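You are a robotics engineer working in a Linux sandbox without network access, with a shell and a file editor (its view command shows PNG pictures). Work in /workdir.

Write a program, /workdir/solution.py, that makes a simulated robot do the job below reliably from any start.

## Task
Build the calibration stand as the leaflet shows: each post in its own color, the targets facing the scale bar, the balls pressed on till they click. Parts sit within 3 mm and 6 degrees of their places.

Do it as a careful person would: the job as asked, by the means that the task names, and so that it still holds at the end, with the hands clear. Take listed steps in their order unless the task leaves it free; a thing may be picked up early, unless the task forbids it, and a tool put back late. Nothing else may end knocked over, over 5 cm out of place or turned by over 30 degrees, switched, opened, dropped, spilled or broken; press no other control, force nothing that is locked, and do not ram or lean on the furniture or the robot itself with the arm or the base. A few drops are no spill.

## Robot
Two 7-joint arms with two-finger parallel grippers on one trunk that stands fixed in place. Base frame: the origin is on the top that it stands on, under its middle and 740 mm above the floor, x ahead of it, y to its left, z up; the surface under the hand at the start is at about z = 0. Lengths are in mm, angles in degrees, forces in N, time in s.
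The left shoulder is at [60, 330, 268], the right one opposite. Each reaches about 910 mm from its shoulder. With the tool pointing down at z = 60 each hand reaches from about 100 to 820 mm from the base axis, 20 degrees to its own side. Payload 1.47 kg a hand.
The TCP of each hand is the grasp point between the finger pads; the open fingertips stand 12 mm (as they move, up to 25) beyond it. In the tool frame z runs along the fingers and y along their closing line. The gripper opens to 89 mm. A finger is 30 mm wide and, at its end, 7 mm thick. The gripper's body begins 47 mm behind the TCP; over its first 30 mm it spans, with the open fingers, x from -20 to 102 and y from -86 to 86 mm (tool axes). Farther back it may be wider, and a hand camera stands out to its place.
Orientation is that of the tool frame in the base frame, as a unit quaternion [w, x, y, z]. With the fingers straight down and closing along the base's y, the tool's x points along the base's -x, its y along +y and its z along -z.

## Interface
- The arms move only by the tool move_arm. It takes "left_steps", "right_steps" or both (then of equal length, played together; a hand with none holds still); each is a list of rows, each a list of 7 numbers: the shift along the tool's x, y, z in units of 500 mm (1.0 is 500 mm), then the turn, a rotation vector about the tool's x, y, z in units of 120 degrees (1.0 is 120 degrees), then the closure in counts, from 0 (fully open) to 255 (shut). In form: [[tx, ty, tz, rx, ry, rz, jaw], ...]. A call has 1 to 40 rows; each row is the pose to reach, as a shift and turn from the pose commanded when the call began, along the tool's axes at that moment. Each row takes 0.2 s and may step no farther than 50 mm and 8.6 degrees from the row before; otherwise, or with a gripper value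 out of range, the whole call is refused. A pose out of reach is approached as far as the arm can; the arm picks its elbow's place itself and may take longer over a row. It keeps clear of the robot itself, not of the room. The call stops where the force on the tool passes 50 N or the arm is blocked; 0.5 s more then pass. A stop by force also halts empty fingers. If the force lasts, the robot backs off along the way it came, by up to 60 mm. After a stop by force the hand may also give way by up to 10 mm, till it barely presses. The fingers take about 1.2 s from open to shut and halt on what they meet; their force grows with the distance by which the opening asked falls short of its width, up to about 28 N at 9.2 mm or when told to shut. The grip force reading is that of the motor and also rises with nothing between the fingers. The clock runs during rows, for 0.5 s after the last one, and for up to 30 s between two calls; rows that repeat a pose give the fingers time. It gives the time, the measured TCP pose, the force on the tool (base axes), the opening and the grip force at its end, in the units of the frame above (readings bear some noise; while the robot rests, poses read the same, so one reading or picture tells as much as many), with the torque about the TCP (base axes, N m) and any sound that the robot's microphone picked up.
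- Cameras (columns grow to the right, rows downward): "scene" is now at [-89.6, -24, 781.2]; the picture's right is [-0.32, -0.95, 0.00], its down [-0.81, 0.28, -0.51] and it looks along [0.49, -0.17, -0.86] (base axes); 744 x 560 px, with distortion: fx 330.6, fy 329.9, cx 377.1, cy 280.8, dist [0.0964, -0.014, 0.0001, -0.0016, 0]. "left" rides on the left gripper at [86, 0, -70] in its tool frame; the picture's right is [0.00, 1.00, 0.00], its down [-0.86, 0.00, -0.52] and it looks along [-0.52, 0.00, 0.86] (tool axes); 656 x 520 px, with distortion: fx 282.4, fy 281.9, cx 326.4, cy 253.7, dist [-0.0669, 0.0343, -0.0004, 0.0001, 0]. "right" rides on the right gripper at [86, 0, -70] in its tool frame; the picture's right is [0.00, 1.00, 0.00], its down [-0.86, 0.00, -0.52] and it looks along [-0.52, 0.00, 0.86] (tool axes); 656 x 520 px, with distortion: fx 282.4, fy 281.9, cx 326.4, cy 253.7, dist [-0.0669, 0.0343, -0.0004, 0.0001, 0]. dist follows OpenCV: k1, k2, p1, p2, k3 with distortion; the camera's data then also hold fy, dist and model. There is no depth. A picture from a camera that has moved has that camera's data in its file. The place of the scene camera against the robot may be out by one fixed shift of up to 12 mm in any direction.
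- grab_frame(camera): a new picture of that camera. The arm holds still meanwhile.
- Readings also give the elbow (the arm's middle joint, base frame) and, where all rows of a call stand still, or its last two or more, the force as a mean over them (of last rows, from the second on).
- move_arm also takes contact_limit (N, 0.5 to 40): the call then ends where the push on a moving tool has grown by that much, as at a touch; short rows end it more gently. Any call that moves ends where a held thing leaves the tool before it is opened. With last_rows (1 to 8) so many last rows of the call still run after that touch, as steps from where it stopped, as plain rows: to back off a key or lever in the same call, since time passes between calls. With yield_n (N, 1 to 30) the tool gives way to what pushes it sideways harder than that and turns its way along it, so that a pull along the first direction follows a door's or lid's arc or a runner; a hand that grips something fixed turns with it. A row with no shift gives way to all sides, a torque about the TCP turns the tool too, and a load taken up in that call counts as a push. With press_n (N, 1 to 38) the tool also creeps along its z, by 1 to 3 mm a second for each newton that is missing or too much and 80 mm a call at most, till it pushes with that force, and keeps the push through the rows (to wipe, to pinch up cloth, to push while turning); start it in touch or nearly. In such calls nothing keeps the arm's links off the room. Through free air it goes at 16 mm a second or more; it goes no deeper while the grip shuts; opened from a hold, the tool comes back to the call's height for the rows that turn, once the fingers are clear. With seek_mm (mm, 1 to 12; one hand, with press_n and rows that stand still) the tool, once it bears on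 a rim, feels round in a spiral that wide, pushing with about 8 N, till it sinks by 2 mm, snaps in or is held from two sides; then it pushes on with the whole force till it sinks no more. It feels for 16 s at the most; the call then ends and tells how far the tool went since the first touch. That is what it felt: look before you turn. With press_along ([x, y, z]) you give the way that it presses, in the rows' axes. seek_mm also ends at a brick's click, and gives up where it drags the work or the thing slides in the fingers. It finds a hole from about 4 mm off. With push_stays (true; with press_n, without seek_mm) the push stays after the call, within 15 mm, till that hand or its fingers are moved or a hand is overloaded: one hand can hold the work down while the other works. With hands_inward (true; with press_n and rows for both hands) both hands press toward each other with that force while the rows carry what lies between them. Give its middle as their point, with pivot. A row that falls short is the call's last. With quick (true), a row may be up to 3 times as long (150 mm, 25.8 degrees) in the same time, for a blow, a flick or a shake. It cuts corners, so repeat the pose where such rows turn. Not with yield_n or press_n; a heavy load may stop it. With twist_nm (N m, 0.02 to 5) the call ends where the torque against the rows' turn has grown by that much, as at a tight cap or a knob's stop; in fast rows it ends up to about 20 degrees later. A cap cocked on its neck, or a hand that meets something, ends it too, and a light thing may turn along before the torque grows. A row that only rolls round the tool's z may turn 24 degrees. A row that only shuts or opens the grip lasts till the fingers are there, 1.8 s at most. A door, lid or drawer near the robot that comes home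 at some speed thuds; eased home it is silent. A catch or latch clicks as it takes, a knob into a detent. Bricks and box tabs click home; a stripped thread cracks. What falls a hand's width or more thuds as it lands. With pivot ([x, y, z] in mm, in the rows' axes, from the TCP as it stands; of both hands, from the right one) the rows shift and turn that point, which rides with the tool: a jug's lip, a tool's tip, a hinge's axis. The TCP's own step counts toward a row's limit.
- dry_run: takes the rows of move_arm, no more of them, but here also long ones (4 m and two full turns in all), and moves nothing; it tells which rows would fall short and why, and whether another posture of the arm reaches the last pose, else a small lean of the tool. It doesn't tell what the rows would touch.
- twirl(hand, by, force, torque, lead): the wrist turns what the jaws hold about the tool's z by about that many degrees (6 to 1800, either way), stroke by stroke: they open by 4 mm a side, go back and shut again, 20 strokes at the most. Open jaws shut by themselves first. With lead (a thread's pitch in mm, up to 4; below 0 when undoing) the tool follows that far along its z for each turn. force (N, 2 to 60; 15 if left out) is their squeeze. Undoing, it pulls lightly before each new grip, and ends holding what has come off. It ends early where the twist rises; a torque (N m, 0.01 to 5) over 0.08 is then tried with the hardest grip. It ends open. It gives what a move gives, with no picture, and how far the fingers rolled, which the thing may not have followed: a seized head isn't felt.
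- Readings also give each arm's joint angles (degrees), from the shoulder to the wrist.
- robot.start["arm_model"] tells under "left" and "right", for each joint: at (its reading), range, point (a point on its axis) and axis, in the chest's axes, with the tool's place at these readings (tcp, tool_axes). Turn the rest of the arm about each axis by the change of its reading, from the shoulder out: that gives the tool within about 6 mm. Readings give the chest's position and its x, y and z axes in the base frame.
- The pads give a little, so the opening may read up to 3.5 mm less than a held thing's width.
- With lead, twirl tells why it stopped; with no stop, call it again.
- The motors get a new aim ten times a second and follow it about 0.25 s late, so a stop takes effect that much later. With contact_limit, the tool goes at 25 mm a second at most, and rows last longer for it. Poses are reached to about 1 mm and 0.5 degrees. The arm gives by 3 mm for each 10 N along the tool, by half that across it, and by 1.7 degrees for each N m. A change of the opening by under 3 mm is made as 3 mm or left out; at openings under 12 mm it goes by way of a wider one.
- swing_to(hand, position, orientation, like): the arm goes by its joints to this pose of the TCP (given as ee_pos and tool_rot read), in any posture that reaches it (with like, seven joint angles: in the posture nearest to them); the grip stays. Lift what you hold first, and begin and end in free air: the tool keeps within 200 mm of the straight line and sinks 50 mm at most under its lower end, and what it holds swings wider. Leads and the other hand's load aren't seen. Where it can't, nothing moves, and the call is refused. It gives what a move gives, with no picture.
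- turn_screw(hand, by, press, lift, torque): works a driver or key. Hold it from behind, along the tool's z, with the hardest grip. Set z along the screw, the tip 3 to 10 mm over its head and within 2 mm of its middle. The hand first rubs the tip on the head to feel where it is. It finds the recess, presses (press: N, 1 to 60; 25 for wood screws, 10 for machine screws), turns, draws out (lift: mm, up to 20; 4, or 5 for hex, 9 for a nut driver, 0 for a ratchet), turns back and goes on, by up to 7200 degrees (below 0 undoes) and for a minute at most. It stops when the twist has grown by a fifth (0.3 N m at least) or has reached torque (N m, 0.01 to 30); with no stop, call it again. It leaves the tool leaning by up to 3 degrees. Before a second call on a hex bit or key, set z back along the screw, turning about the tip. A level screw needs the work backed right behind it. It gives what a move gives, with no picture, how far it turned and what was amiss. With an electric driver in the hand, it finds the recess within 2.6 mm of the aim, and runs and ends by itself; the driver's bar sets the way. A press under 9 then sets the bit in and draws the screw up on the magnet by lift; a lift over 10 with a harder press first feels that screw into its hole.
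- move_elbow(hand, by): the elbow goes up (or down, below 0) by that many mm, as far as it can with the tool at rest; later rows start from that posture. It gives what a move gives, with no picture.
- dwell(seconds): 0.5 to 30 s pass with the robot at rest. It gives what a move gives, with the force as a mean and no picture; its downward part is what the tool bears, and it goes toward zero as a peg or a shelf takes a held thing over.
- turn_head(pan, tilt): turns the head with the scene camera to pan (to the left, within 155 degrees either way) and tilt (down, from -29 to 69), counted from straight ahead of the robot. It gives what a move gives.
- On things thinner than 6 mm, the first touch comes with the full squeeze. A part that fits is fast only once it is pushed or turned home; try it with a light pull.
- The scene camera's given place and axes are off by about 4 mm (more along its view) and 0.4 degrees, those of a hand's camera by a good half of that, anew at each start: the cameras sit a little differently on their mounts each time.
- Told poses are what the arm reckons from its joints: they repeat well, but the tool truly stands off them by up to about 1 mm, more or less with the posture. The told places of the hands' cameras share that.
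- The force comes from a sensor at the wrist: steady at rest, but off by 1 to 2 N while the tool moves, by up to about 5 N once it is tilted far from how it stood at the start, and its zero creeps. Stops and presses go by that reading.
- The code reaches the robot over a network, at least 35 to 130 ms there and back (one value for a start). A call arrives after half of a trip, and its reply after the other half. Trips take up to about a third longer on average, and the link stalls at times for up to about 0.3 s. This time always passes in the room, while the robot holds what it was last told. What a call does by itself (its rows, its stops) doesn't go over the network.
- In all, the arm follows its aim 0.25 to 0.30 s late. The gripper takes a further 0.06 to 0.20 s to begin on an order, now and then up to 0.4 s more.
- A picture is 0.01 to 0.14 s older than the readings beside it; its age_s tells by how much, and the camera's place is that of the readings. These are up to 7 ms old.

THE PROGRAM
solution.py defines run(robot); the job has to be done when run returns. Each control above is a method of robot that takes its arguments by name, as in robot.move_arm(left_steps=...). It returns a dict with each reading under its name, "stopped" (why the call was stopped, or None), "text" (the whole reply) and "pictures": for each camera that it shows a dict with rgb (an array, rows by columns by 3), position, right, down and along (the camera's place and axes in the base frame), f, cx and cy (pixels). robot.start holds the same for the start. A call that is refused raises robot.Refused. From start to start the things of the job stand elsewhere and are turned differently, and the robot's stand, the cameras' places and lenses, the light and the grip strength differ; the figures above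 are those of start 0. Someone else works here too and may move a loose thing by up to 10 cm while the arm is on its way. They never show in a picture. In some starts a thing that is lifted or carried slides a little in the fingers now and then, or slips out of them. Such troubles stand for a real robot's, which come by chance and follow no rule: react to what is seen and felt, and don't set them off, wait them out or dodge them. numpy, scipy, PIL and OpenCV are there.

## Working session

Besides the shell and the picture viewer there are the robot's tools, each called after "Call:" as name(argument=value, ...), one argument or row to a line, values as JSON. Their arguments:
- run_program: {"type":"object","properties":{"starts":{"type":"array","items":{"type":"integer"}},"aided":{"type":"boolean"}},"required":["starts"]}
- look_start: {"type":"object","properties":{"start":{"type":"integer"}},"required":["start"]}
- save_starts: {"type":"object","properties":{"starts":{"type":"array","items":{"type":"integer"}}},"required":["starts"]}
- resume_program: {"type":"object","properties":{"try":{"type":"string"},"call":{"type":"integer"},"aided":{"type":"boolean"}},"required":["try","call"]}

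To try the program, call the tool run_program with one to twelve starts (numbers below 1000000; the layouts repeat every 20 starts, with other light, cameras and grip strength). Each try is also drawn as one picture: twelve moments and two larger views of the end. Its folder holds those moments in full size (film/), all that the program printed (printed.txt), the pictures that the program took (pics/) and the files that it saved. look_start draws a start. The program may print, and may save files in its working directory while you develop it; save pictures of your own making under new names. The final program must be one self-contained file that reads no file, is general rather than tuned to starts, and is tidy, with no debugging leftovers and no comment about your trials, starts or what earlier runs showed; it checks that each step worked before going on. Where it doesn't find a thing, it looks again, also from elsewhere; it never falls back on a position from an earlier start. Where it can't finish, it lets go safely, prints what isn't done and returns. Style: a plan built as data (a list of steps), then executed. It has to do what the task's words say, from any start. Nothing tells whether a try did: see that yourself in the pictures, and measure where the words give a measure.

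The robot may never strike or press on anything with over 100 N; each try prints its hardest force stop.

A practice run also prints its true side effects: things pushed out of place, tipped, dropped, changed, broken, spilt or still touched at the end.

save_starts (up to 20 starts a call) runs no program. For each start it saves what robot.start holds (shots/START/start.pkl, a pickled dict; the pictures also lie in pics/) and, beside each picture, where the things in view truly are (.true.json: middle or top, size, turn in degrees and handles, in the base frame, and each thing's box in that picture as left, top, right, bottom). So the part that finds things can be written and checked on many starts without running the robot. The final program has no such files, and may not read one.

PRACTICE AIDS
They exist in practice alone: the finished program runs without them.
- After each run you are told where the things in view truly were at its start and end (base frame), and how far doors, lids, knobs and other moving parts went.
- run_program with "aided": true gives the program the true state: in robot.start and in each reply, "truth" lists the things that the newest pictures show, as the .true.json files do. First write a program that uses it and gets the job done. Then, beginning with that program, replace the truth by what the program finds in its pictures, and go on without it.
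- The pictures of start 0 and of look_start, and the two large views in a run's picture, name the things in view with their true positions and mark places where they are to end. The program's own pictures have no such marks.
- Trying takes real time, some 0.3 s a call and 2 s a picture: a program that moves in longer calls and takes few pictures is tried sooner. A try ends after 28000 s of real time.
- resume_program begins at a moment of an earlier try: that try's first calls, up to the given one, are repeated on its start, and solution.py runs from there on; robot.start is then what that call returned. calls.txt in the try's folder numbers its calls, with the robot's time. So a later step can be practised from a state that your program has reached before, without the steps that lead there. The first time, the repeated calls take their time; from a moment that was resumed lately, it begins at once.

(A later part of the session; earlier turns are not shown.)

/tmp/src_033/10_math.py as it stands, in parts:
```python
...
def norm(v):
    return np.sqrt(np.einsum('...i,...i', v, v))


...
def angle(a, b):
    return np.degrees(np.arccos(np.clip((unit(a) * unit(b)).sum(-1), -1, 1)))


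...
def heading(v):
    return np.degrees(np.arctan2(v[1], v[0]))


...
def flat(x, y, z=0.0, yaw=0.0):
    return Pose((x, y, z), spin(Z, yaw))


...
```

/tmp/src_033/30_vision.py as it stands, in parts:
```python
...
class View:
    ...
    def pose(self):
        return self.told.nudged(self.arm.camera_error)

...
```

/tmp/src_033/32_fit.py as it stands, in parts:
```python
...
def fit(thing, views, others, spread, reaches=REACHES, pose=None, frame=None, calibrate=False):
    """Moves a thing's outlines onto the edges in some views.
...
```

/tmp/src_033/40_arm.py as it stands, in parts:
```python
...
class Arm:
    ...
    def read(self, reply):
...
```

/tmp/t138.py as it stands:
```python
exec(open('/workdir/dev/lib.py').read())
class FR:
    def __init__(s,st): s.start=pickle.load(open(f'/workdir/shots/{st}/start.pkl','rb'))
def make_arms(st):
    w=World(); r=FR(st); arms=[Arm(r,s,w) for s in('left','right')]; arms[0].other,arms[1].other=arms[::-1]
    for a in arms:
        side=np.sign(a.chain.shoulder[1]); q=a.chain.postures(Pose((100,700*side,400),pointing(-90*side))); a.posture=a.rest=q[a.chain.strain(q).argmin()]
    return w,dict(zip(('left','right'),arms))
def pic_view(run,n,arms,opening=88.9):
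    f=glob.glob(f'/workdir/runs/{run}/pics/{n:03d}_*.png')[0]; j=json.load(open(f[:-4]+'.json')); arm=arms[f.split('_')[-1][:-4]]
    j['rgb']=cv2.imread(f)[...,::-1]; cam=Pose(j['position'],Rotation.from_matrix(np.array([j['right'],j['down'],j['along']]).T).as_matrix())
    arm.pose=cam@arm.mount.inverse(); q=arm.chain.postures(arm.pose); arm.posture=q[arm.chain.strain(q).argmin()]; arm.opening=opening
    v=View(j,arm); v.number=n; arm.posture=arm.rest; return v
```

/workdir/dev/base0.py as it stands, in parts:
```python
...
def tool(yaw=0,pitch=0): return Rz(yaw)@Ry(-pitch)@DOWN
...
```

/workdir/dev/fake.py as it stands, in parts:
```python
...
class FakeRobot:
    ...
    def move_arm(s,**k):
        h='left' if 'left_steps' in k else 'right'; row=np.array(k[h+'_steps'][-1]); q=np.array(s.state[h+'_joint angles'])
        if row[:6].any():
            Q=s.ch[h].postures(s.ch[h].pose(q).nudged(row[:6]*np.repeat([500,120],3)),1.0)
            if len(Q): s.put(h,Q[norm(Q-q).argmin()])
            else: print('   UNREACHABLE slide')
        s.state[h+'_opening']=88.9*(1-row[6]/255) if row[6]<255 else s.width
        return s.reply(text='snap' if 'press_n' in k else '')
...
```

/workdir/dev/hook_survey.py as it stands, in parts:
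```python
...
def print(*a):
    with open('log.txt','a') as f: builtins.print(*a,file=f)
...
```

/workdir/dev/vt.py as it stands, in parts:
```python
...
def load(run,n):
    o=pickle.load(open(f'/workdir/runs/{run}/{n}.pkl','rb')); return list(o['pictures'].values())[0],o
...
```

```bash
cd /workdir && export OMP_NUM_THREADS=1 OPENBLAS_NUM_THREADS=1 && cat > /tmp/d.py <<'E'
exec(open('/tmp/t138.py').read())
w,arms=make_arms(2); run='033_start142'; pose=flat(275,-100)
for f in sorted(glob.glob(f'/workdir/runs/{run}/pics/*_[lr]*.png')):
    n=int(f.split('/')[-1][:3])
    if n<100: continue
    v=pic_view(run,n,arms,50)
    m=max((fit(w.plate,[v],[],(3,3,.3,.05,.05,.7),(4,2.5,1.5,1),pose=p) for p in (flat(275,-100),flat(271,-101,0,1))),key=lambda m:m.support)
    if m.seen>150 and m.share>.55: print(f.split('/')[-1][:-4],v.tool.p.round(),m.pose.p[:2].round(1),round(heading(m.pose.R[:,0]),1),m.seen,round(m.share,2))
E
python3 /tmp/d.py; python3 - <<'E'
import numpy as np
seat=np.array([(35,-85),(35,85),(40,0),(-8,48),(-8,-48),(-48,0)],float); got=np.array([(307,-185),(304,-15),(311,-100),(262,-53),(264,-149),(223,-102)],float)
a=(seat-seat.mean(0))@[1,1j]; b=(got-got.mean(0))@[1,1j]; r=(b*a.conj()).sum(); r/=abs(r)
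print('turn',np.degrees(np.angle(r)).round(2),'plate',np.round(got.mean(0)@[1,1j]-r*(seat.mean(0)@[1,1j]),1),'residuals',np.abs(b-r*a).round(1))
E
```

```text
106_right [ 416. -171.   92.] [276.3 -98.9] -0.1 286 0.8
120_right [228. -99. 113.] [ 275.4 -100. ] 0.0 664 0.68
122_right [227. -99.  71.] [275.7 -99.9] -0.1 602 0.63
133_right [ 222. -103.  108.] [ 271.8 -100.7] 1.0 667 0.9
143_left [259. 113. 133.] [ 268.2 -104.3] 1.1 194 0.88
156_left [ 263. -149.  142.] [ 267.8 -104.4] 1.2 516 0.78
158_left [ 264. -150.  100.] [ 267.9 -104. ] 1.1 524 0.69
165_left [ 265. -150.  142.] [ 267.3 -104.4] 1.1 518 0.82
192_left [264. -54. 142.] [ 267.4 -104.1] 1.2 549 0.84
238_left [ 307. -187.  178.] [ 271.2 -105.6] 0.9 414 0.69
240_left [ 307. -186.  136.] [ 271.1 -105. ] 0.9 434 0.65
246_left [ 308. -186.  169.] [ 271.1 -105.2] 0.9 426 0.73
263_left [305. -16. 106.] [ 271.2 -105.1] 1.2 552 0.77
268_left [304. -16. 141.] [ 271.1 -105.5] 1.2 487 0.81
277_right [404. -78. 104.] [ 272.7 -101.3] 1.0 326 0.58
287_right [306. -16. 187.] [ 272.  -103.1] 0.8 462 0.64
289_right [304. -17. 146.] [ 271.4 -102.8] 0.8 515 0.6
298_right [301. -22. 175.] [ 271.7 -102.8] 0.9 486 0.59
324_right [ 303. -190.  206.] [ 271.7 -104.7] 1.1 300 0.59
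358_right [311. -33. 254.] [ 272.7 -101.5] 1.0 320 0.69
361_right [202. -62. 254.] [ 270.2 -100.1] 1.0 354 0.73
turn 1.12 plate (270.8-100.8j) residuals [0.5 0.2 0.2 0.1 0.2 0.3]
```

View /workdir/runs/033_start142/film.png

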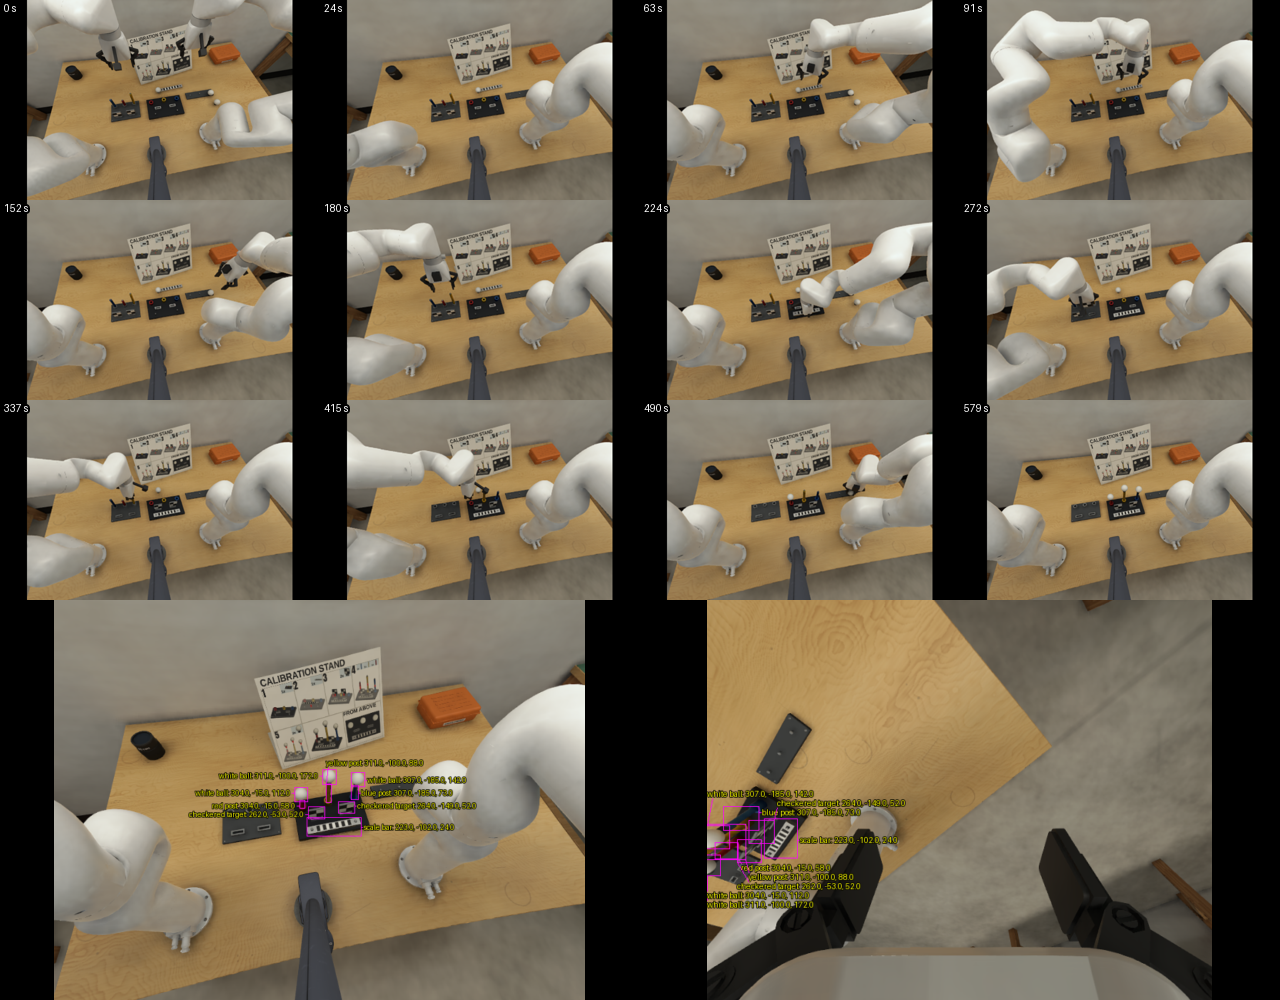

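```bash
cd /workdir && grep -n grab_frame runs/033_start142/calls.txt | sed -n 27,36p | tr '\n' ';'; echo; ls runs/033_start142/pics | grep '[lr].*png' | grep -v scene | sed -n 29,38p | tr '\n' ' '; echo; sed -n '106,126p' runs/033_start142/calls.txt | tr '\n' ';'; echo; for f in $(grep -l '^seek\|^plain' runs/0{18,19,20,21,24}_*/log.txt); do awk -v f=$f '/^carry/{c=$2" "$3} /^(plain|seek)/{print substr(f,6,13),c,$0}' $f; done | grep -v start111 | cut -c1-130 | head -30
```

```text
119:119 260.9 s grab_frame;124:124 268.1 s grab_frame;131:131 276.9 s grab_frame;133:133 279.9 s grab_frame;139:139 288.3 s grab_frame;143:143 293.5 s grab_frame;148:148 300.7 s grab_frame;157:157 311.4 s grab_frame;159:159 314.5 s grab_frame;164:164 321.9 s grab_frame;
143_left.png 148_left.png 156_left.png 158_left.png 165_left.png 169_left.png 174_left.png 184_left.png 186_left.png 192_left.png 
106 224.4 s move_arm;107 242.1 s move_arm;108 244.2 s move_arm;109 246.3 s move_arm;110 246.4 s grab_frame;111 248.6 s move_arm;112 250.9 s swing_to;113 252.9 s swing_to;114 254.0 s dwell;115 257.3 s swing_to;116 258.7 s swing_to;117 259.7 s swing_to;118 260.8 s dwell;119 260.9 s grab_frame;120 261.2 s dry_run;121 263.0 s move_arm;122 266.1 s move_arm;123 267.9 s move_arm;124 268.1 s grab_frame;125 270.8 s move_arm;126 271.9 s swing_to;
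018_start54/l ball pressed seek [-0.08  1.19 13.23] [-0.5  0.1  6.5] 
018_start55/l target in seek [-3.56 -0.35  3.68] [-0.5  0.9  1.1] 
018_start55/l yellow post seek [ 1.08 -0.29 39.57] [-1.7  1.1  8.4] 
018_start55/l yellow post seek [ 1.01 -1.08 37.07] [-1.1  1.8  8.2] 
018_start55/l yellow post seek [ 1.75 -0.42 36.46] [-2.1  1.3  8.4] 
018_start55/l red post seek [-2.82 -0.35  6.06] [-0.5  0.1  1.3] 
018_start56/l target in seek [-0.09 -0.44 -0.95] [0.  0.3 0.6] 
018_start62/l scale bar seek [-0.08 -0.46 -0.81] [-0.2 -0.4  2.7] 
018_start62/l blue post seek [ 0.87 -1.01 35.65] [ 1.6 -0.5  8.4] 
018_start62/l blue post seek [-4.05  3.5  16.85] [ 0.3 -0.3  1.4] 
018_start62/l blue post seek [ 2.46  1.23 36.96] [-0.7  0.2  9.1] 
018_start62/l ball pressed seek [ 1.36 -0.85 10.14] [-0.3 -0.1  8.4] 
018_start67/l scale bar seek [-0.15 -1.67 -0.78] [ 0.  -0.5 -0.4] 
018_start71/l blue post seek [ 0.74 -1.91  3.08] [0.9 4.4 7.8] 
019_start62/l red post seek [-1.63  1.64  8.45] [0.2 0.3 0.8] 
019_start75/l blue post seek [ 1.32 -2.    6.11] [-0.5  0.2  0.9] 
020_start81/l target in seek [ 4.43 -0.49  3.35] [-0.1  0.1  1.5] 
020_start81/l target in seek [-0.83  4.26 -0.58] [-1.1  2.6  1.2] 
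020_start86/l ball pressed seek [ 0.12 -2.64  9.24] [-0.4  0.6  8.5] 
020_start86/l ball pressed seek [ 0.03 -0.62  8.98] [-0.6  0.2  6.8] 
020_start86/l ball pressed seek [ 0.54 -0.47  9.18] [-0.7  0.4  8.8] 
020_start87/l red post seek [-0.61  0.71 -0.71] [-0.5  0.5  0.5] 
020_start87/l ball pressed seek [ 0.34 -0.33  9.88] [-0.2 -0.7  8. ] 
020_start87/l ball pressed seek [-0.2   0.22  9.74] [-0.1  0.   8. ] 
020_start87/l ball pressed seek [0.51 0.02 9.74] [ 0.1 -0.3  8. ] 
020_start87/l ball pressed seek [0.87 0.46 9.88] [ 0.3 -0.4  8.6] 
020_start88/l scale bar seek [-0.2   1.18 -0.54] [0.2 0.4 1.2] 
020_start88/l target in seek [ 0.24  1.22 -0.36] [-0.4 -0.7  0.8] 
020_start91/l ball pressed seek [2.02 1.43 1.57] [-0.6 -0.1  1.5] 
021_start102/ target in seek [-0.13  0.42 -0.74] [0.3 0.2 0.8] 
```

Call:
run_program(
  starts=[152,153,154,155,156,157,158,159],
)

```text
start 152: the program ran to its end; ended at 621 s after 354 calls; force stops 0; side effects: none; picture: runs/034_start152/film.png
truly, at the start (base frame, mm): blue post middle [280.0, 415.0, 64.0], turned -90.0 degrees; red post middle [280.0, 355.0, 49.0], turned -90.0 degrees; yellow post middle [280.0, 295.0, 79.0], turned -90.0 degrees; checkered target middle [210.0, 395.0, 43.0], turned -90.0 degrees; checkered target middle [210.0, 315.0, 43.0], turned -90.0 degrees; scale bar middle [355.0, 80.0, 6.0], turned 109.0 degrees; white ball middle [368.0, -116.0, 24.0], turned 27.0 degrees; white ball middle [97.0, 22.0, 24.0], turned 20.0 degrees; white ball middle [128.0, -169.0, 24.0], turned 30.0 degrees; leaflet middle [542.0, 102.0, 133.0], turned -94.0 degrees; calibration plate middle [225.0, 100.0, 20.0], turned -90.0 degrees; camera lens middle [590.0, 680.0, 40.0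], turned -90.0 degrees
truly, at the end (base frame, mm): blue post middle [260.0, 15.0, 73.0], turned -180.0 degrees; red post middle [260.0, 185.0, 58.0], turned -120.0 degrees; yellow post middle [265.0, 100.0, 88.0], turned -135.0 degrees; checkered target middle [217.0, 52.0, 52.0], turned -90.0 degrees; checkered target middle [217.0, 148.0, 52.0], turned -90.0 degrees; scale bar middle [177.0, 100.0, 24.0], turned 90.0 degrees; white ball middle [260.0, 185.0, 112.0], turned -68.0 degrees; white ball middle [265.0, 100.0, 172.0], turned 53.0 degrees; white ball middle [260.0, 15.0, 142.0], turned 96.0 degrees
Going back over it: the fingers met something above the scale bar.
The stand is built and checked.

start 153: the program ran to its end; ended at 553 s after 333 calls; force stops 0; side effects: none; picture: runs/034_start153/film.png
truly, at the start (base frame, mm): blue post middle [330.0, 415.0, 64.0], turned -90.0 degrees; red post middle [330.0, 355.0, 49.0], turned -90.0 degrees; yellow post middle [330.0, 295.0, 79.0], turned -90.0 degrees; checkered target middle [260.0, 395.0, 43.0], turned -90.0 degrees; checkered target middle [260.0, 315.0, 43.0], turned -90.0 degrees; scale bar middle [335.0, -313.0, 6.0], turned 173.0 degrees; white ball middle [423.0, 161.0, 24.0], turned 87.0 degrees; white ball middle [149.0, -74.0, 24.0], turned 8.0 degrees; white ball middle [215.0, -65.0, 24.0], turned -84.0 degrees; leaflet middle [588.0, -20.0, 133.0], turned -84.0 degrees; calibration plate middle [275.0, 100.0, 20.0], turned -90.0 degrees; camera lens middle [640.0, 680.0, 40.0], turned -90.0 degrees
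truly, at the end (base frame, mm): blue post middle [310.0, 15.0, 73.0], turned -89.0 degrees; red post middle [310.0, 185.0, 58.0], turned -119.0 degrees; yellow post middle [315.0, 100.0, 88.0], turned -46.0 degrees; checkered target middle [267.0, 148.0, 52.0], turned -90.0 degrees; checkered target middle [267.0, 52.0, 52.0], turned -90.0 degrees; scale bar middle [227.0, 100.0, 24.0], turned -90.0 degrees; white ball middle [310.0, 185.0, 112.0], turned 116.0 degrees; white ball middle [315.0, 100.0, 172.0], turned 21.0 degrees; white ball middle [310.0, 15.0, 142.0], turned -84.0 degrees
The stand is built and checked.

start 154: the program ran to its end; ended at 1503 s after 805 calls; force stops 0; side effects: none; picture: runs/034_start154/film.png
truly, at the start (base frame, mm): blue post middle [380.0, 315.0, 64.0], turned -90.0 degrees; red post middle [380.0, 255.0, 49.0], turned -90.0 degrees; yellow post middle [380.0, 195.0, 79.0], turned -90.0 degrees; checkered target middle [310.0, 295.0, 43.0], turned -90.0 degrees; checkered target middle [310.0, 215.0, 43.0], turned -90.0 degrees; scale bar middle [321.0, -244.0, 6.0], turned -75.0 degrees; white ball middle [189.0, -301.0, 24.0], turned 29.0 degrees; white ball middle [293.0, -393.0, 24.0], turned 49.0 degrees; white ball middle [532.0, -303.0, 24.0], turned 59.0 degrees; calibration plate middle [325.0, 0.0, 20.0], turned -90.0 degrees; leaflet middle [614.0, 26.0, 133.0], turned -106.0 degrees
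truly, at the end (base frame, mm): blue post middle [360.0, -85.0, 73.0], turned 48.0 degrees; red post middle [360.0, 85.0, 58.0], turned -135.0 degrees; yellow post middle [365.0, 0.0, 88.0], turned -105.0 degrees; checkered target middle [317.0, 48.0, 52.0], turned -90.0 degrees; checkered target middle [317.0, -48.0, 52.0], turned -90.0 degrees; scale bar middle [277.0, 0.0, 24.0], turned -90.0 degrees; white ball middle [365.0, 0.0, 172.0], turned 120.0 degrees; white ball middle [360.0, -85.0, 142.0], turned 3.0 degrees; white ball middle [360.0, 85.0, 112.0], turned 72.0 degrees
Going back over it: the target doesn't seem to sit right.
Going back over it: the target won't go in.
Going back over it: the target won't go in.
Going back over it: the target won't go in.
Going back over it: the target slipped out of the fingers.
Going back over it: the fingers missed the target.
Going back over it: the target slipped out of the fingers.
Going back over it: the target is not where it was.
Going back over it: the blue post slipped out of the fingers.
Going back over it: the ball slipped out of the fingers.
The stand is built and checked.

start 155: the program ran to its end; ended at 541 s after 328 calls; force stops 0; side effects: none; picture: runs/034_start155/film.png
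truly, at the start (base frame, mm): blue post middle [330.0, 265.0, 64.0], turned -90.0 degrees; red post middle [330.0, 205.0, 49.0], turned -90.0 degrees; yellow post middle [330.0, 145.0, 79.0], turned -90.0 degrees; checkered target middle [260.0, 245.0, 43.0], turned -90.0 degrees; checkered target middle [260.0, 165.0, 43.0], turned -90.0 degrees; scale bar middle [331.0, -470.0, 6.0], turned 26.0 degrees; white ball middle [423.0, -32.0, 24.0], turned 87.0 degrees; white ball middle [129.0, -187.0, 24.0], turned 110.0 degrees; white ball middle [396.0, -103.0, 24.0], turned 93.0 degrees; leaflet middle [594.0, -39.0, 133.0], turned -99.0 degrees; calibration plate middle [275.0, -50.0, 20.0], turned -90.0 degrees
truly, at the end (base frame, mm): blue post middle [310.0, -135.0, 73.0], turned -152.0 degrees; red post middle [310.0, 35.0, 58.0], turned -163.0 degrees; yellow post middle [315.0, -50.0, 88.0], turned -120.0 degrees; checkered target middle [267.0, -2.0, 52.0], turned -90.0 degrees; checkered target middle [267.0, -98.0, 52.0], turned -90.0 degrees; scale bar middle [227.0, -50.0, 24.0], turned 90.0 degrees; white ball middle [310.0, 35.0, 112.0], turned 10.0 degrees; white ball middle [315.0, -50.0, 172.0], turned -26.0 degrees; white ball middle [310.0, -135.0, 142.0], turned 12.0 degrees
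The stand is built and checked.

start 156: the program ran to its end; ended at 561 s after 345 calls; force stops 0; side effects: none; picture: runs/034_start156/film.png
truly, at the start (base frame, mm): blue post middle [380.0, 315.0, 64.0], turned -90.0 degrees; red post middle [380.0, 255.0, 49.0], turned -90.0 degrees; yellow post middle [380.0, 195.0, 79.0], turned -90.0 degrees; checkered target middle [310.0, 295.0, 43.0], turned -90.0 degrees; checkered target middle [310.0, 215.0, 43.0], turned -90.0 degrees; scale bar middle [336.0, -404.0, 6.0], turned -76.0 degrees; white ball middle [291.0, -256.0, 24.0], turned -149.0 degrees; white ball middle [481.0, -304.0, 24.0], turned -30.0 degrees; white ball middle [298.0, -181.0, 24.0], turned 133.0 degrees; leaflet middle [622.0, 2.0, 133.0], turned -88.0 degrees; calibration plate middle [325.0, 0.0, 20.0], turned -90.0 degrees
truly, at the end (base frame, mm): blue post middle [360.0, -85.0, 73.0], turned -165.0 degrees; red post middle [360.0, 85.0, 58.0], turned -105.0 degrees; yellow post middle [365.0, 0.0, 88.0], turned -168.0 degrees; checkered target middle [317.0, 48.0, 52.0], turned -91.0 degrees; checkered target middle [317.0, -48.0, 52.0], turned -90.0 degrees; scale bar middle [277.0, 0.0, 24.0], turned 90.0 degrees; white ball middle [360.0, -85.0, 142.0], turned -96.0 degrees; white ball middle [365.0, 0.0, 172.0], turned -29.0 degrees; white ball middle [360.0, 85.0, 112.0], turned -165.0 degrees
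The stand is built and checked.

start 157: the program ran to its end; ended at 713 s after 387 calls; force stops 0; side effects: none; picture: runs/034_start157/film.png
truly, at the start (base frame, mm): blue post middle [280.0, 315.0, 64.0], turned -90.0 degrees; red post middle [280.0, 255.0, 49.0], turned -90.0 degrees; yellow post middle [280.0, 195.0, 79.0], turned -90.0 degrees; checkered target middle [210.0, 295.0, 43.0], turned -90.0 degrees; checkered target middle [210.0, 215.0, 43.0], turned -90.0 degrees; scale bar middle [222.0, -299.0, 6.0], turned -79.0 degrees; white ball middle [300.0, -186.0, 33.0], turned 74.0 degrees; leaflet middle [556.0, -11.0, 133.0], turned -71.0 degrees; camera lens middle [590.0, 580.0, 40.0], turned -90.0 degrees; calibration plate middle [225.0, 0.0, 20.0], turned -90.0 degrees
truly, at the end (base frame, mm): blue post middle [260.0, -85.0, 73.0], turned -168.0 degrees; red post middle [260.0, 85.0, 58.0], turned 14.0 degrees; yellow post middle [265.0, 0.0, 88.0], turned -84.0 degrees; checkered target middle [217.0, 48.0, 52.0], turned -90.0 degrees; checkered target middle [217.0, -48.0, 52.0], turned -90.0 degrees; scale bar middle [177.0, 0.0, 24.0], turned 90.0 degrees; white ball middle [265.0, 0.0, 172.0], turned 67.0 degrees; white ball middle [260.0, -85.0, 142.0], turned 42.0 degrees; white ball middle [260.0, 85.0, 112.0], turned -152.0 degrees
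Going back over it: the blue post doesn't seem to sit right.
Going back over it: the fingers missed the ball.
The stand is built and checked.

start 158: the program ran to its end; ended at 583 s after 340 calls; force stops 0; side effects: none; picture: runs/034_start158/film.png
truly, at the start (base frame, mm): blue post middle [380.0, 165.0, 64.0], turned -90.0 degrees; red post middle [380.0, 105.0, 49.0], turned -90.0 degrees; yellow post middle [380.0, 45.0, 79.0], turned -90.0 degrees; checkered target middle [310.0, 145.0, 43.0], turned -90.0 degrees; checkered target middle [310.0, 65.0, 43.0], turned -90.0 degrees; scale bar middle [308.0, -397.0, 6.0], turned -69.0 degrees; white ball middle [234.0, -326.0, 24.0], turned -175.0 degrees; white ball middle [110.0, -460.0, 24.0], turned -17.0 degrees; white ball middle [464.0, -213.0, 24.0], turned -3.0 degrees; calibration plate middle [325.0, -150.0, 20.0], turned -90.0 degrees; leaflet middle [649.0, -126.0, 133.0], turned -86.0 degrees
truly, at the end (base frame, mm): blue post middle [360.0, -235.0, 73.0], turned -88.0 degrees; red post middle [360.0, -65.0, 58.0], turned -32.0 degrees; yellow post middle [365.0, -150.0, 88.0], turned -78.0 degrees; checkered target middle [317.0, -102.0, 52.0], turned -90.0 degrees; checkered target middle [317.0, -198.0, 52.0], turned -90.0 degrees; scale bar middle [277.0, -150.0, 24.0], turned 90.0 degrees; white ball middle [360.0, -235.0, 142.0], turned 93.0 degrees; white ball middle [365.0, -150.0, 172.0], turned -51.0 degrees; white ball middle [360.0, -65.0, 112.0], turned 28.0 degrees
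The stand is built and checked.

start 159: the program ran to its end; ended at 622 s after 348 calls; force stops 0; side effects: none; picture: runs/034_start159/film.png
truly, at the start (base frame, mm): blue post middle [330.0, 415.0, 64.0], turned -90.0 degrees; red post middle [330.0, 355.0, 49.0], turned -90.0 degrees; yellow post middle [330.0, 295.0, 79.0], turned -90.0 degrees; checkered target middle [260.0, 395.0, 43.0], turned -90.0 degrees; checkered target middle [260.0, 315.0, 43.0], turned -90.0 degrees; scale bar middle [120.0, -171.0, 6.0], turned 54.0 degrees; white ball middle [126.0, 9.0, 24.0], turned -31.0 degrees; white ball middle [222.0, -206.0, 24.0], turned -99.0 degrees; white ball middle [289.0, -318.0, 24.0], turned 68.0 degrees; leaflet middle [524.0, 27.0, 133.0], turned -78.0 degrees; calibration plate middle [275.0, 100.0, 20.0], turned -90.0 degrees
truly, at the end (base frame, mm): blue post middle [310.0, 15.0, 73.0], turned -74.0 degrees; red post middle [310.0, 185.0, 58.0], turned 179.0 degrees; yellow post middle [315.0, 100.0, 88.0], turned -138.0 degrees; checkered target middle [267.0, 148.0, 52.0], turned -90.0 degrees; checkered target middle [267.0, 52.0, 52.0], turned -90.0 degrees; scale bar middle [227.0, 100.0, 24.0], turned -90.0 degrees; white ball middle [310.0, 185.0, 112.0], turned -148.0 degrees; white ball middle [310.0, 15.0, 142.0], turned 71.0 degrees; white ball middle [315.0, 100.0, 172.0], turned 72.0 degrees
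The stand is built and checked.
```

```bash
cd /workdir && python3 - <<'E'
import glob,cv2,json,numpy as np
fs=[]
for f in sorted(glob.glob('runs/034_start154/pics/*_[lr]*.png')):
    n=int(f.split('/')[-1][:3]); j=json.load(open(f[:-4]+'.json')); p=np.array(j['position']); a=np.array(j['along']); d=np.array([317,0,50])-p
    if 135<n<560 and np.linalg.norm(d)<215 and d@a/np.linalg.norm(d)>.8: fs.append((n,f))
print([n for n,_ in fs])
sel=[fs[int(i)] for i in np.linspace(0,len(fs)-1,15)]
ims=[]
for n,f in sel:
    im=cv2.imread(f)[40:400,130:530]; c=cv2.resize((255*(im/255)**.7).astype(np.uint8),(300,270),interpolation=cv2.INTER_AREA); cv2.putText(c,str(n),(5,20),0,0.7,(255,255,255),2); ims.append(c)
cv2.imwrite('v/s154.png',np.vstack([np.hstack(ims[i:i+5]) for i in (0,5,10)]))
E
```

```text
[139, 162, 165, 174, 191, 216, 218, 226, 229, 237, 239, 276, 278, 286, 288, 296, 298, 336, 338, 346, 348, 355, 357, 426, 428, 436, 438, 445, 471, 487, 495, 500, 507, 509, 514, 517, 556, 558]
```

View /workdir/v/s154.png

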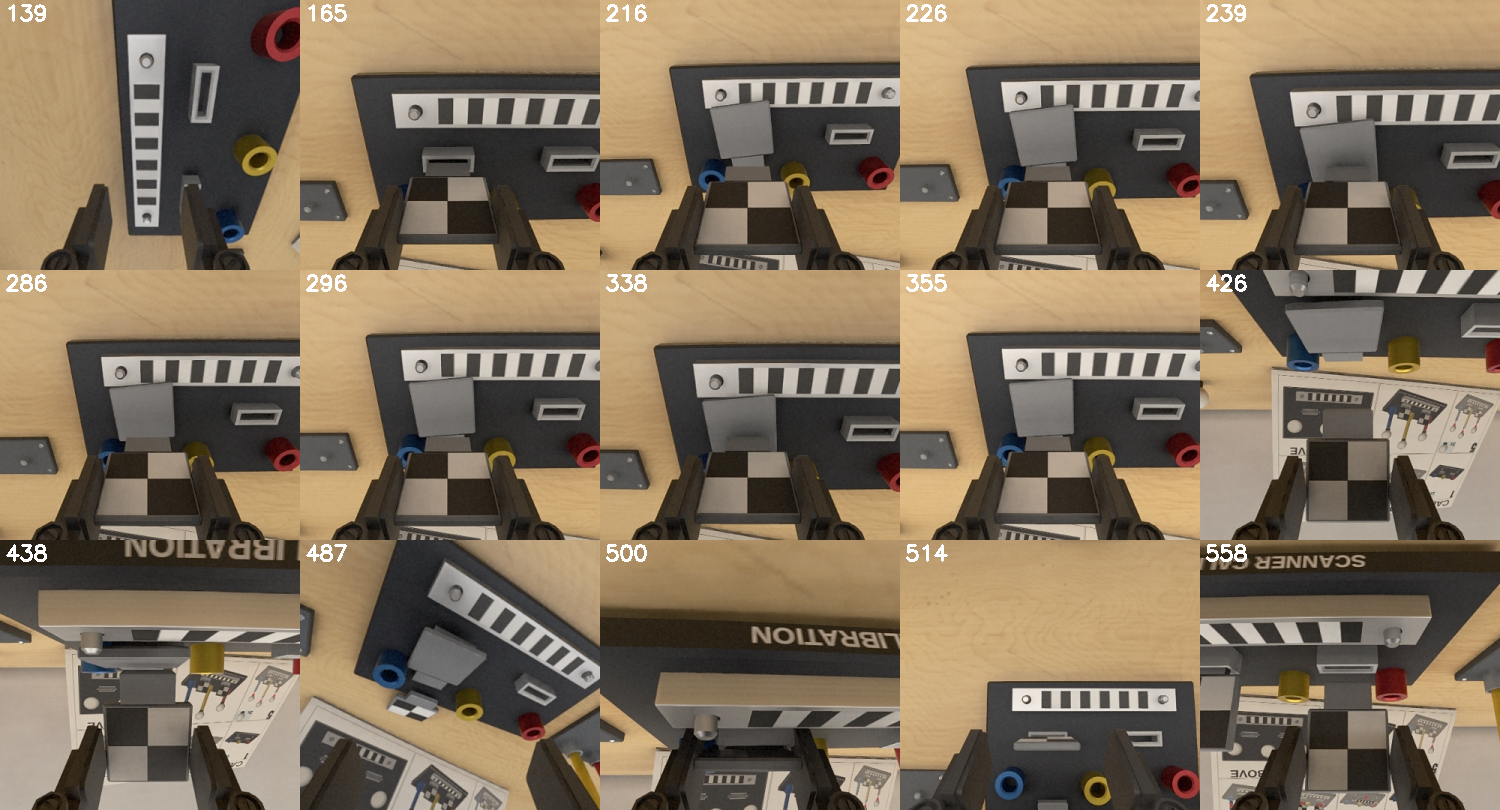

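```bash
cd /workdir && python3 - <<'E'
import glob
for run in ('034_start154','033_start145','028_start129','027_start127'):
    L=[l.split() for l in open(f'runs/{run}/calls.txt')]; d=[i for i,l in enumerate(L) if l[3]=='dry_run']
    # insertions: dry_run preceded by grab, move, grab
    ins=[i for i in d if [l[3] for l in L[i-3:i]]==['grab_frame','move_arm','grab_frame']]
    for i in ins[1:4]:
        j=i+1
        while L[j][3]=='move_arm': j+=1
        print(run,'dry',L[i][0],[round(float(L[k][1])-float(L[k-1][1]),1) for k in range(i+1,j)])
E
cat > solution.py <<'E'
import numpy as np
from scipy.spatial.transform import Rotation
def show(tag,r):
    print(tag,r['left_ee_pos'],'F',r['left_force'],'op',r['left_opening'],(r.get('stopped') or '')[:60])
def truth(r):
    T=r.get('truth') or []; T=T['things'] if isinstance(T,dict) else T
    for t in T:
        if 'target' in t['name'] and t['centre'][1]<100: print('  ',{k:v for k,v in t.items() if k in('centre','tilt','yaw')})
def run(robot):
    show('start',robot.start); truth(robot.grab_frame(camera='left'))
    w,*xyz=robot.start['left_tool_rot']; R=Rotation.from_quat([*xyz,w]).as_matrix()
    for o in ({},{'seek_mm':4}):
        show('press',robot.move_arm(left_steps=[[0.0]*6+[255]]*10,press_n=10,press_along=(-R[2]).tolist(),**o)); truth(robot.grab_frame(camera='left'))
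E
```

```text
034_start154 dry 140 [2.0, 1.1, 2.6, 4.7, 1.6, 2.0]
034_start154 dry 189 [1.5, 1.2, 2.6, 16.7, 1.8]
034_start154 dry 198 [1.9, 1.1, 2.6, 16.8, 1.8]
033_start145 dry 133 [1.8, 1.3, 2.6, 6.4, 1.6, 2.0]
033_start145 dry 181 [3.2, 2.1, 2.0]
033_start145 dry 209 [3.2, 1.7, 2.0]
028_start129 dry 170 [1.8, 1.1, 2.6, 4.6, 1.6, 2.0]
028_start129 dry 217 [3.2, 1.9, 2.0]
028_start129 dry 240 [4.0, 1.6, 2.1]
027_start127 dry 142 [3.3, 1.5, 2.1]
027_start127 dry 167 [1.6, 1.1, 2.7, 8.1, 1.6, 2.0]
027_start127 dry 211 [1.4, 1.2, 2.6, 12.6, 2.0]
```

Call:
resume_program(
  try="034_start154",
  call=142,
  aided=true,
)

```text
start 154: the program ran to its end; ended at 279 s after 5 calls; force stops 0; side effects: cs target2 is still touched; picture: runs/035_start154/film.png
truly, at the start (base frame, mm): blue post middle [380.0, 315.0, 64.0], turned -90.0 degrees; red post middle [380.0, 255.0, 49.0], turned -90.0 degrees; yellow post middle [380.0, 195.0, 79.0], turned -90.0 degrees; checkered target middle [310.0, 295.0, 43.0], turned -90.0 degrees; checkered target middle [310.0, 215.0, 43.0], turned -90.0 degrees; scale bar middle [321.0, -244.0, 6.0], turned -75.0 degrees; white ball middle [189.0, -301.0, 24.0], turned 29.0 degrees; white ball middle [293.0, -393.0, 24.0], turned 49.0 degrees; white ball middle [532.0, -303.0, 24.0], turned 59.0 degrees; calibration plate middle [325.0, 0.0, 20.0], turned -90.0 degrees; leaflet middle [614.0, 26.0, 133.0], turned -106.0 degrees
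truly, at the end (base frame, mm): blue post middle [380.0, 315.0, 64.0], turned -90.0 degrees; red post middle [380.0, 255.0, 49.0], turned -90.0 degrees; yellow post middle [380.0, 195.0, 79.0], turned -90.0 degrees; checkered target middle [310.0, 295.0, 43.0], turned -90.0 degrees; checkered target middle [325.0, -49.0, 52.0], turned -91.0 degrees; scale bar middle [277.0, 0.0, 24.0], turned -90.0 degrees; white ball middle [189.0, -301.0, 24.0], turned 29.0 degrees; white ball middle [293.0, -393.0, 24.0], turned 49.0 degrees; white ball middle [532.0, -303.0, 24.0], turned 59.0 degrees; calibration plate middle [325.0, 0.0, 20.0], turned -90.0 degrees; leaflet middle [614.0, 26.0, 133.0], turned -106.0 degrees
start [316.4, -48.3, 98.7] F [-0.6, -0.2, 0.3] op 49.9 stopped in row 3 (left hand): the force on the tool changed 
   {'centre': [320.0, -48.0, 66.0], 'yaw': -91.0, 'tilt': 5}
press [318.0, -50.0, 98.2] F [-1.2, 0.4, 9.5] op 49.9 
   {'centre': [322.0, -51.0, 66.0], 'yaw': -91.0, 'tilt': 6}
press [321.1, -47.8, 84.7] F [-0.1, -0.1, 0.6] op 49.9 stopped in row 10 (left hand): it sank and bears again, or i
   {'centre': [325.0, -49.0, 52.0], 'yaw': -91.0, 'tilt': 7}
```

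```bash
cd /workdir && cp /tmp/final_033.py solution.py && wc -l solution.py src/*.py && cat build.sh && diff -r src /tmp/src_033 && echo same
```

```text
  2172 solution.py
   212 src/10_math.py
   169 src/20_parts.py
    42 src/25_plan.py
   123 src/30_vision.py
   118 src/32_fit.py
   173 src/34_find.py
   376 src/40_arm.py
   220 src/50_world.py
   230 src/60_grasp.py
   137 src/65_look.py
   384 src/70_build.py
  4356 total
#!/bin/bash
cd /workdir
if [ $# = 0 ]; then cat src/*.py | grep -v '^ *note(' > solution.py; else cat src/*.py "$@" > solution.py; fi
python3 -c "import ast;ast.parse(open('solution.py').read())" && wc -l solution.py
same
```

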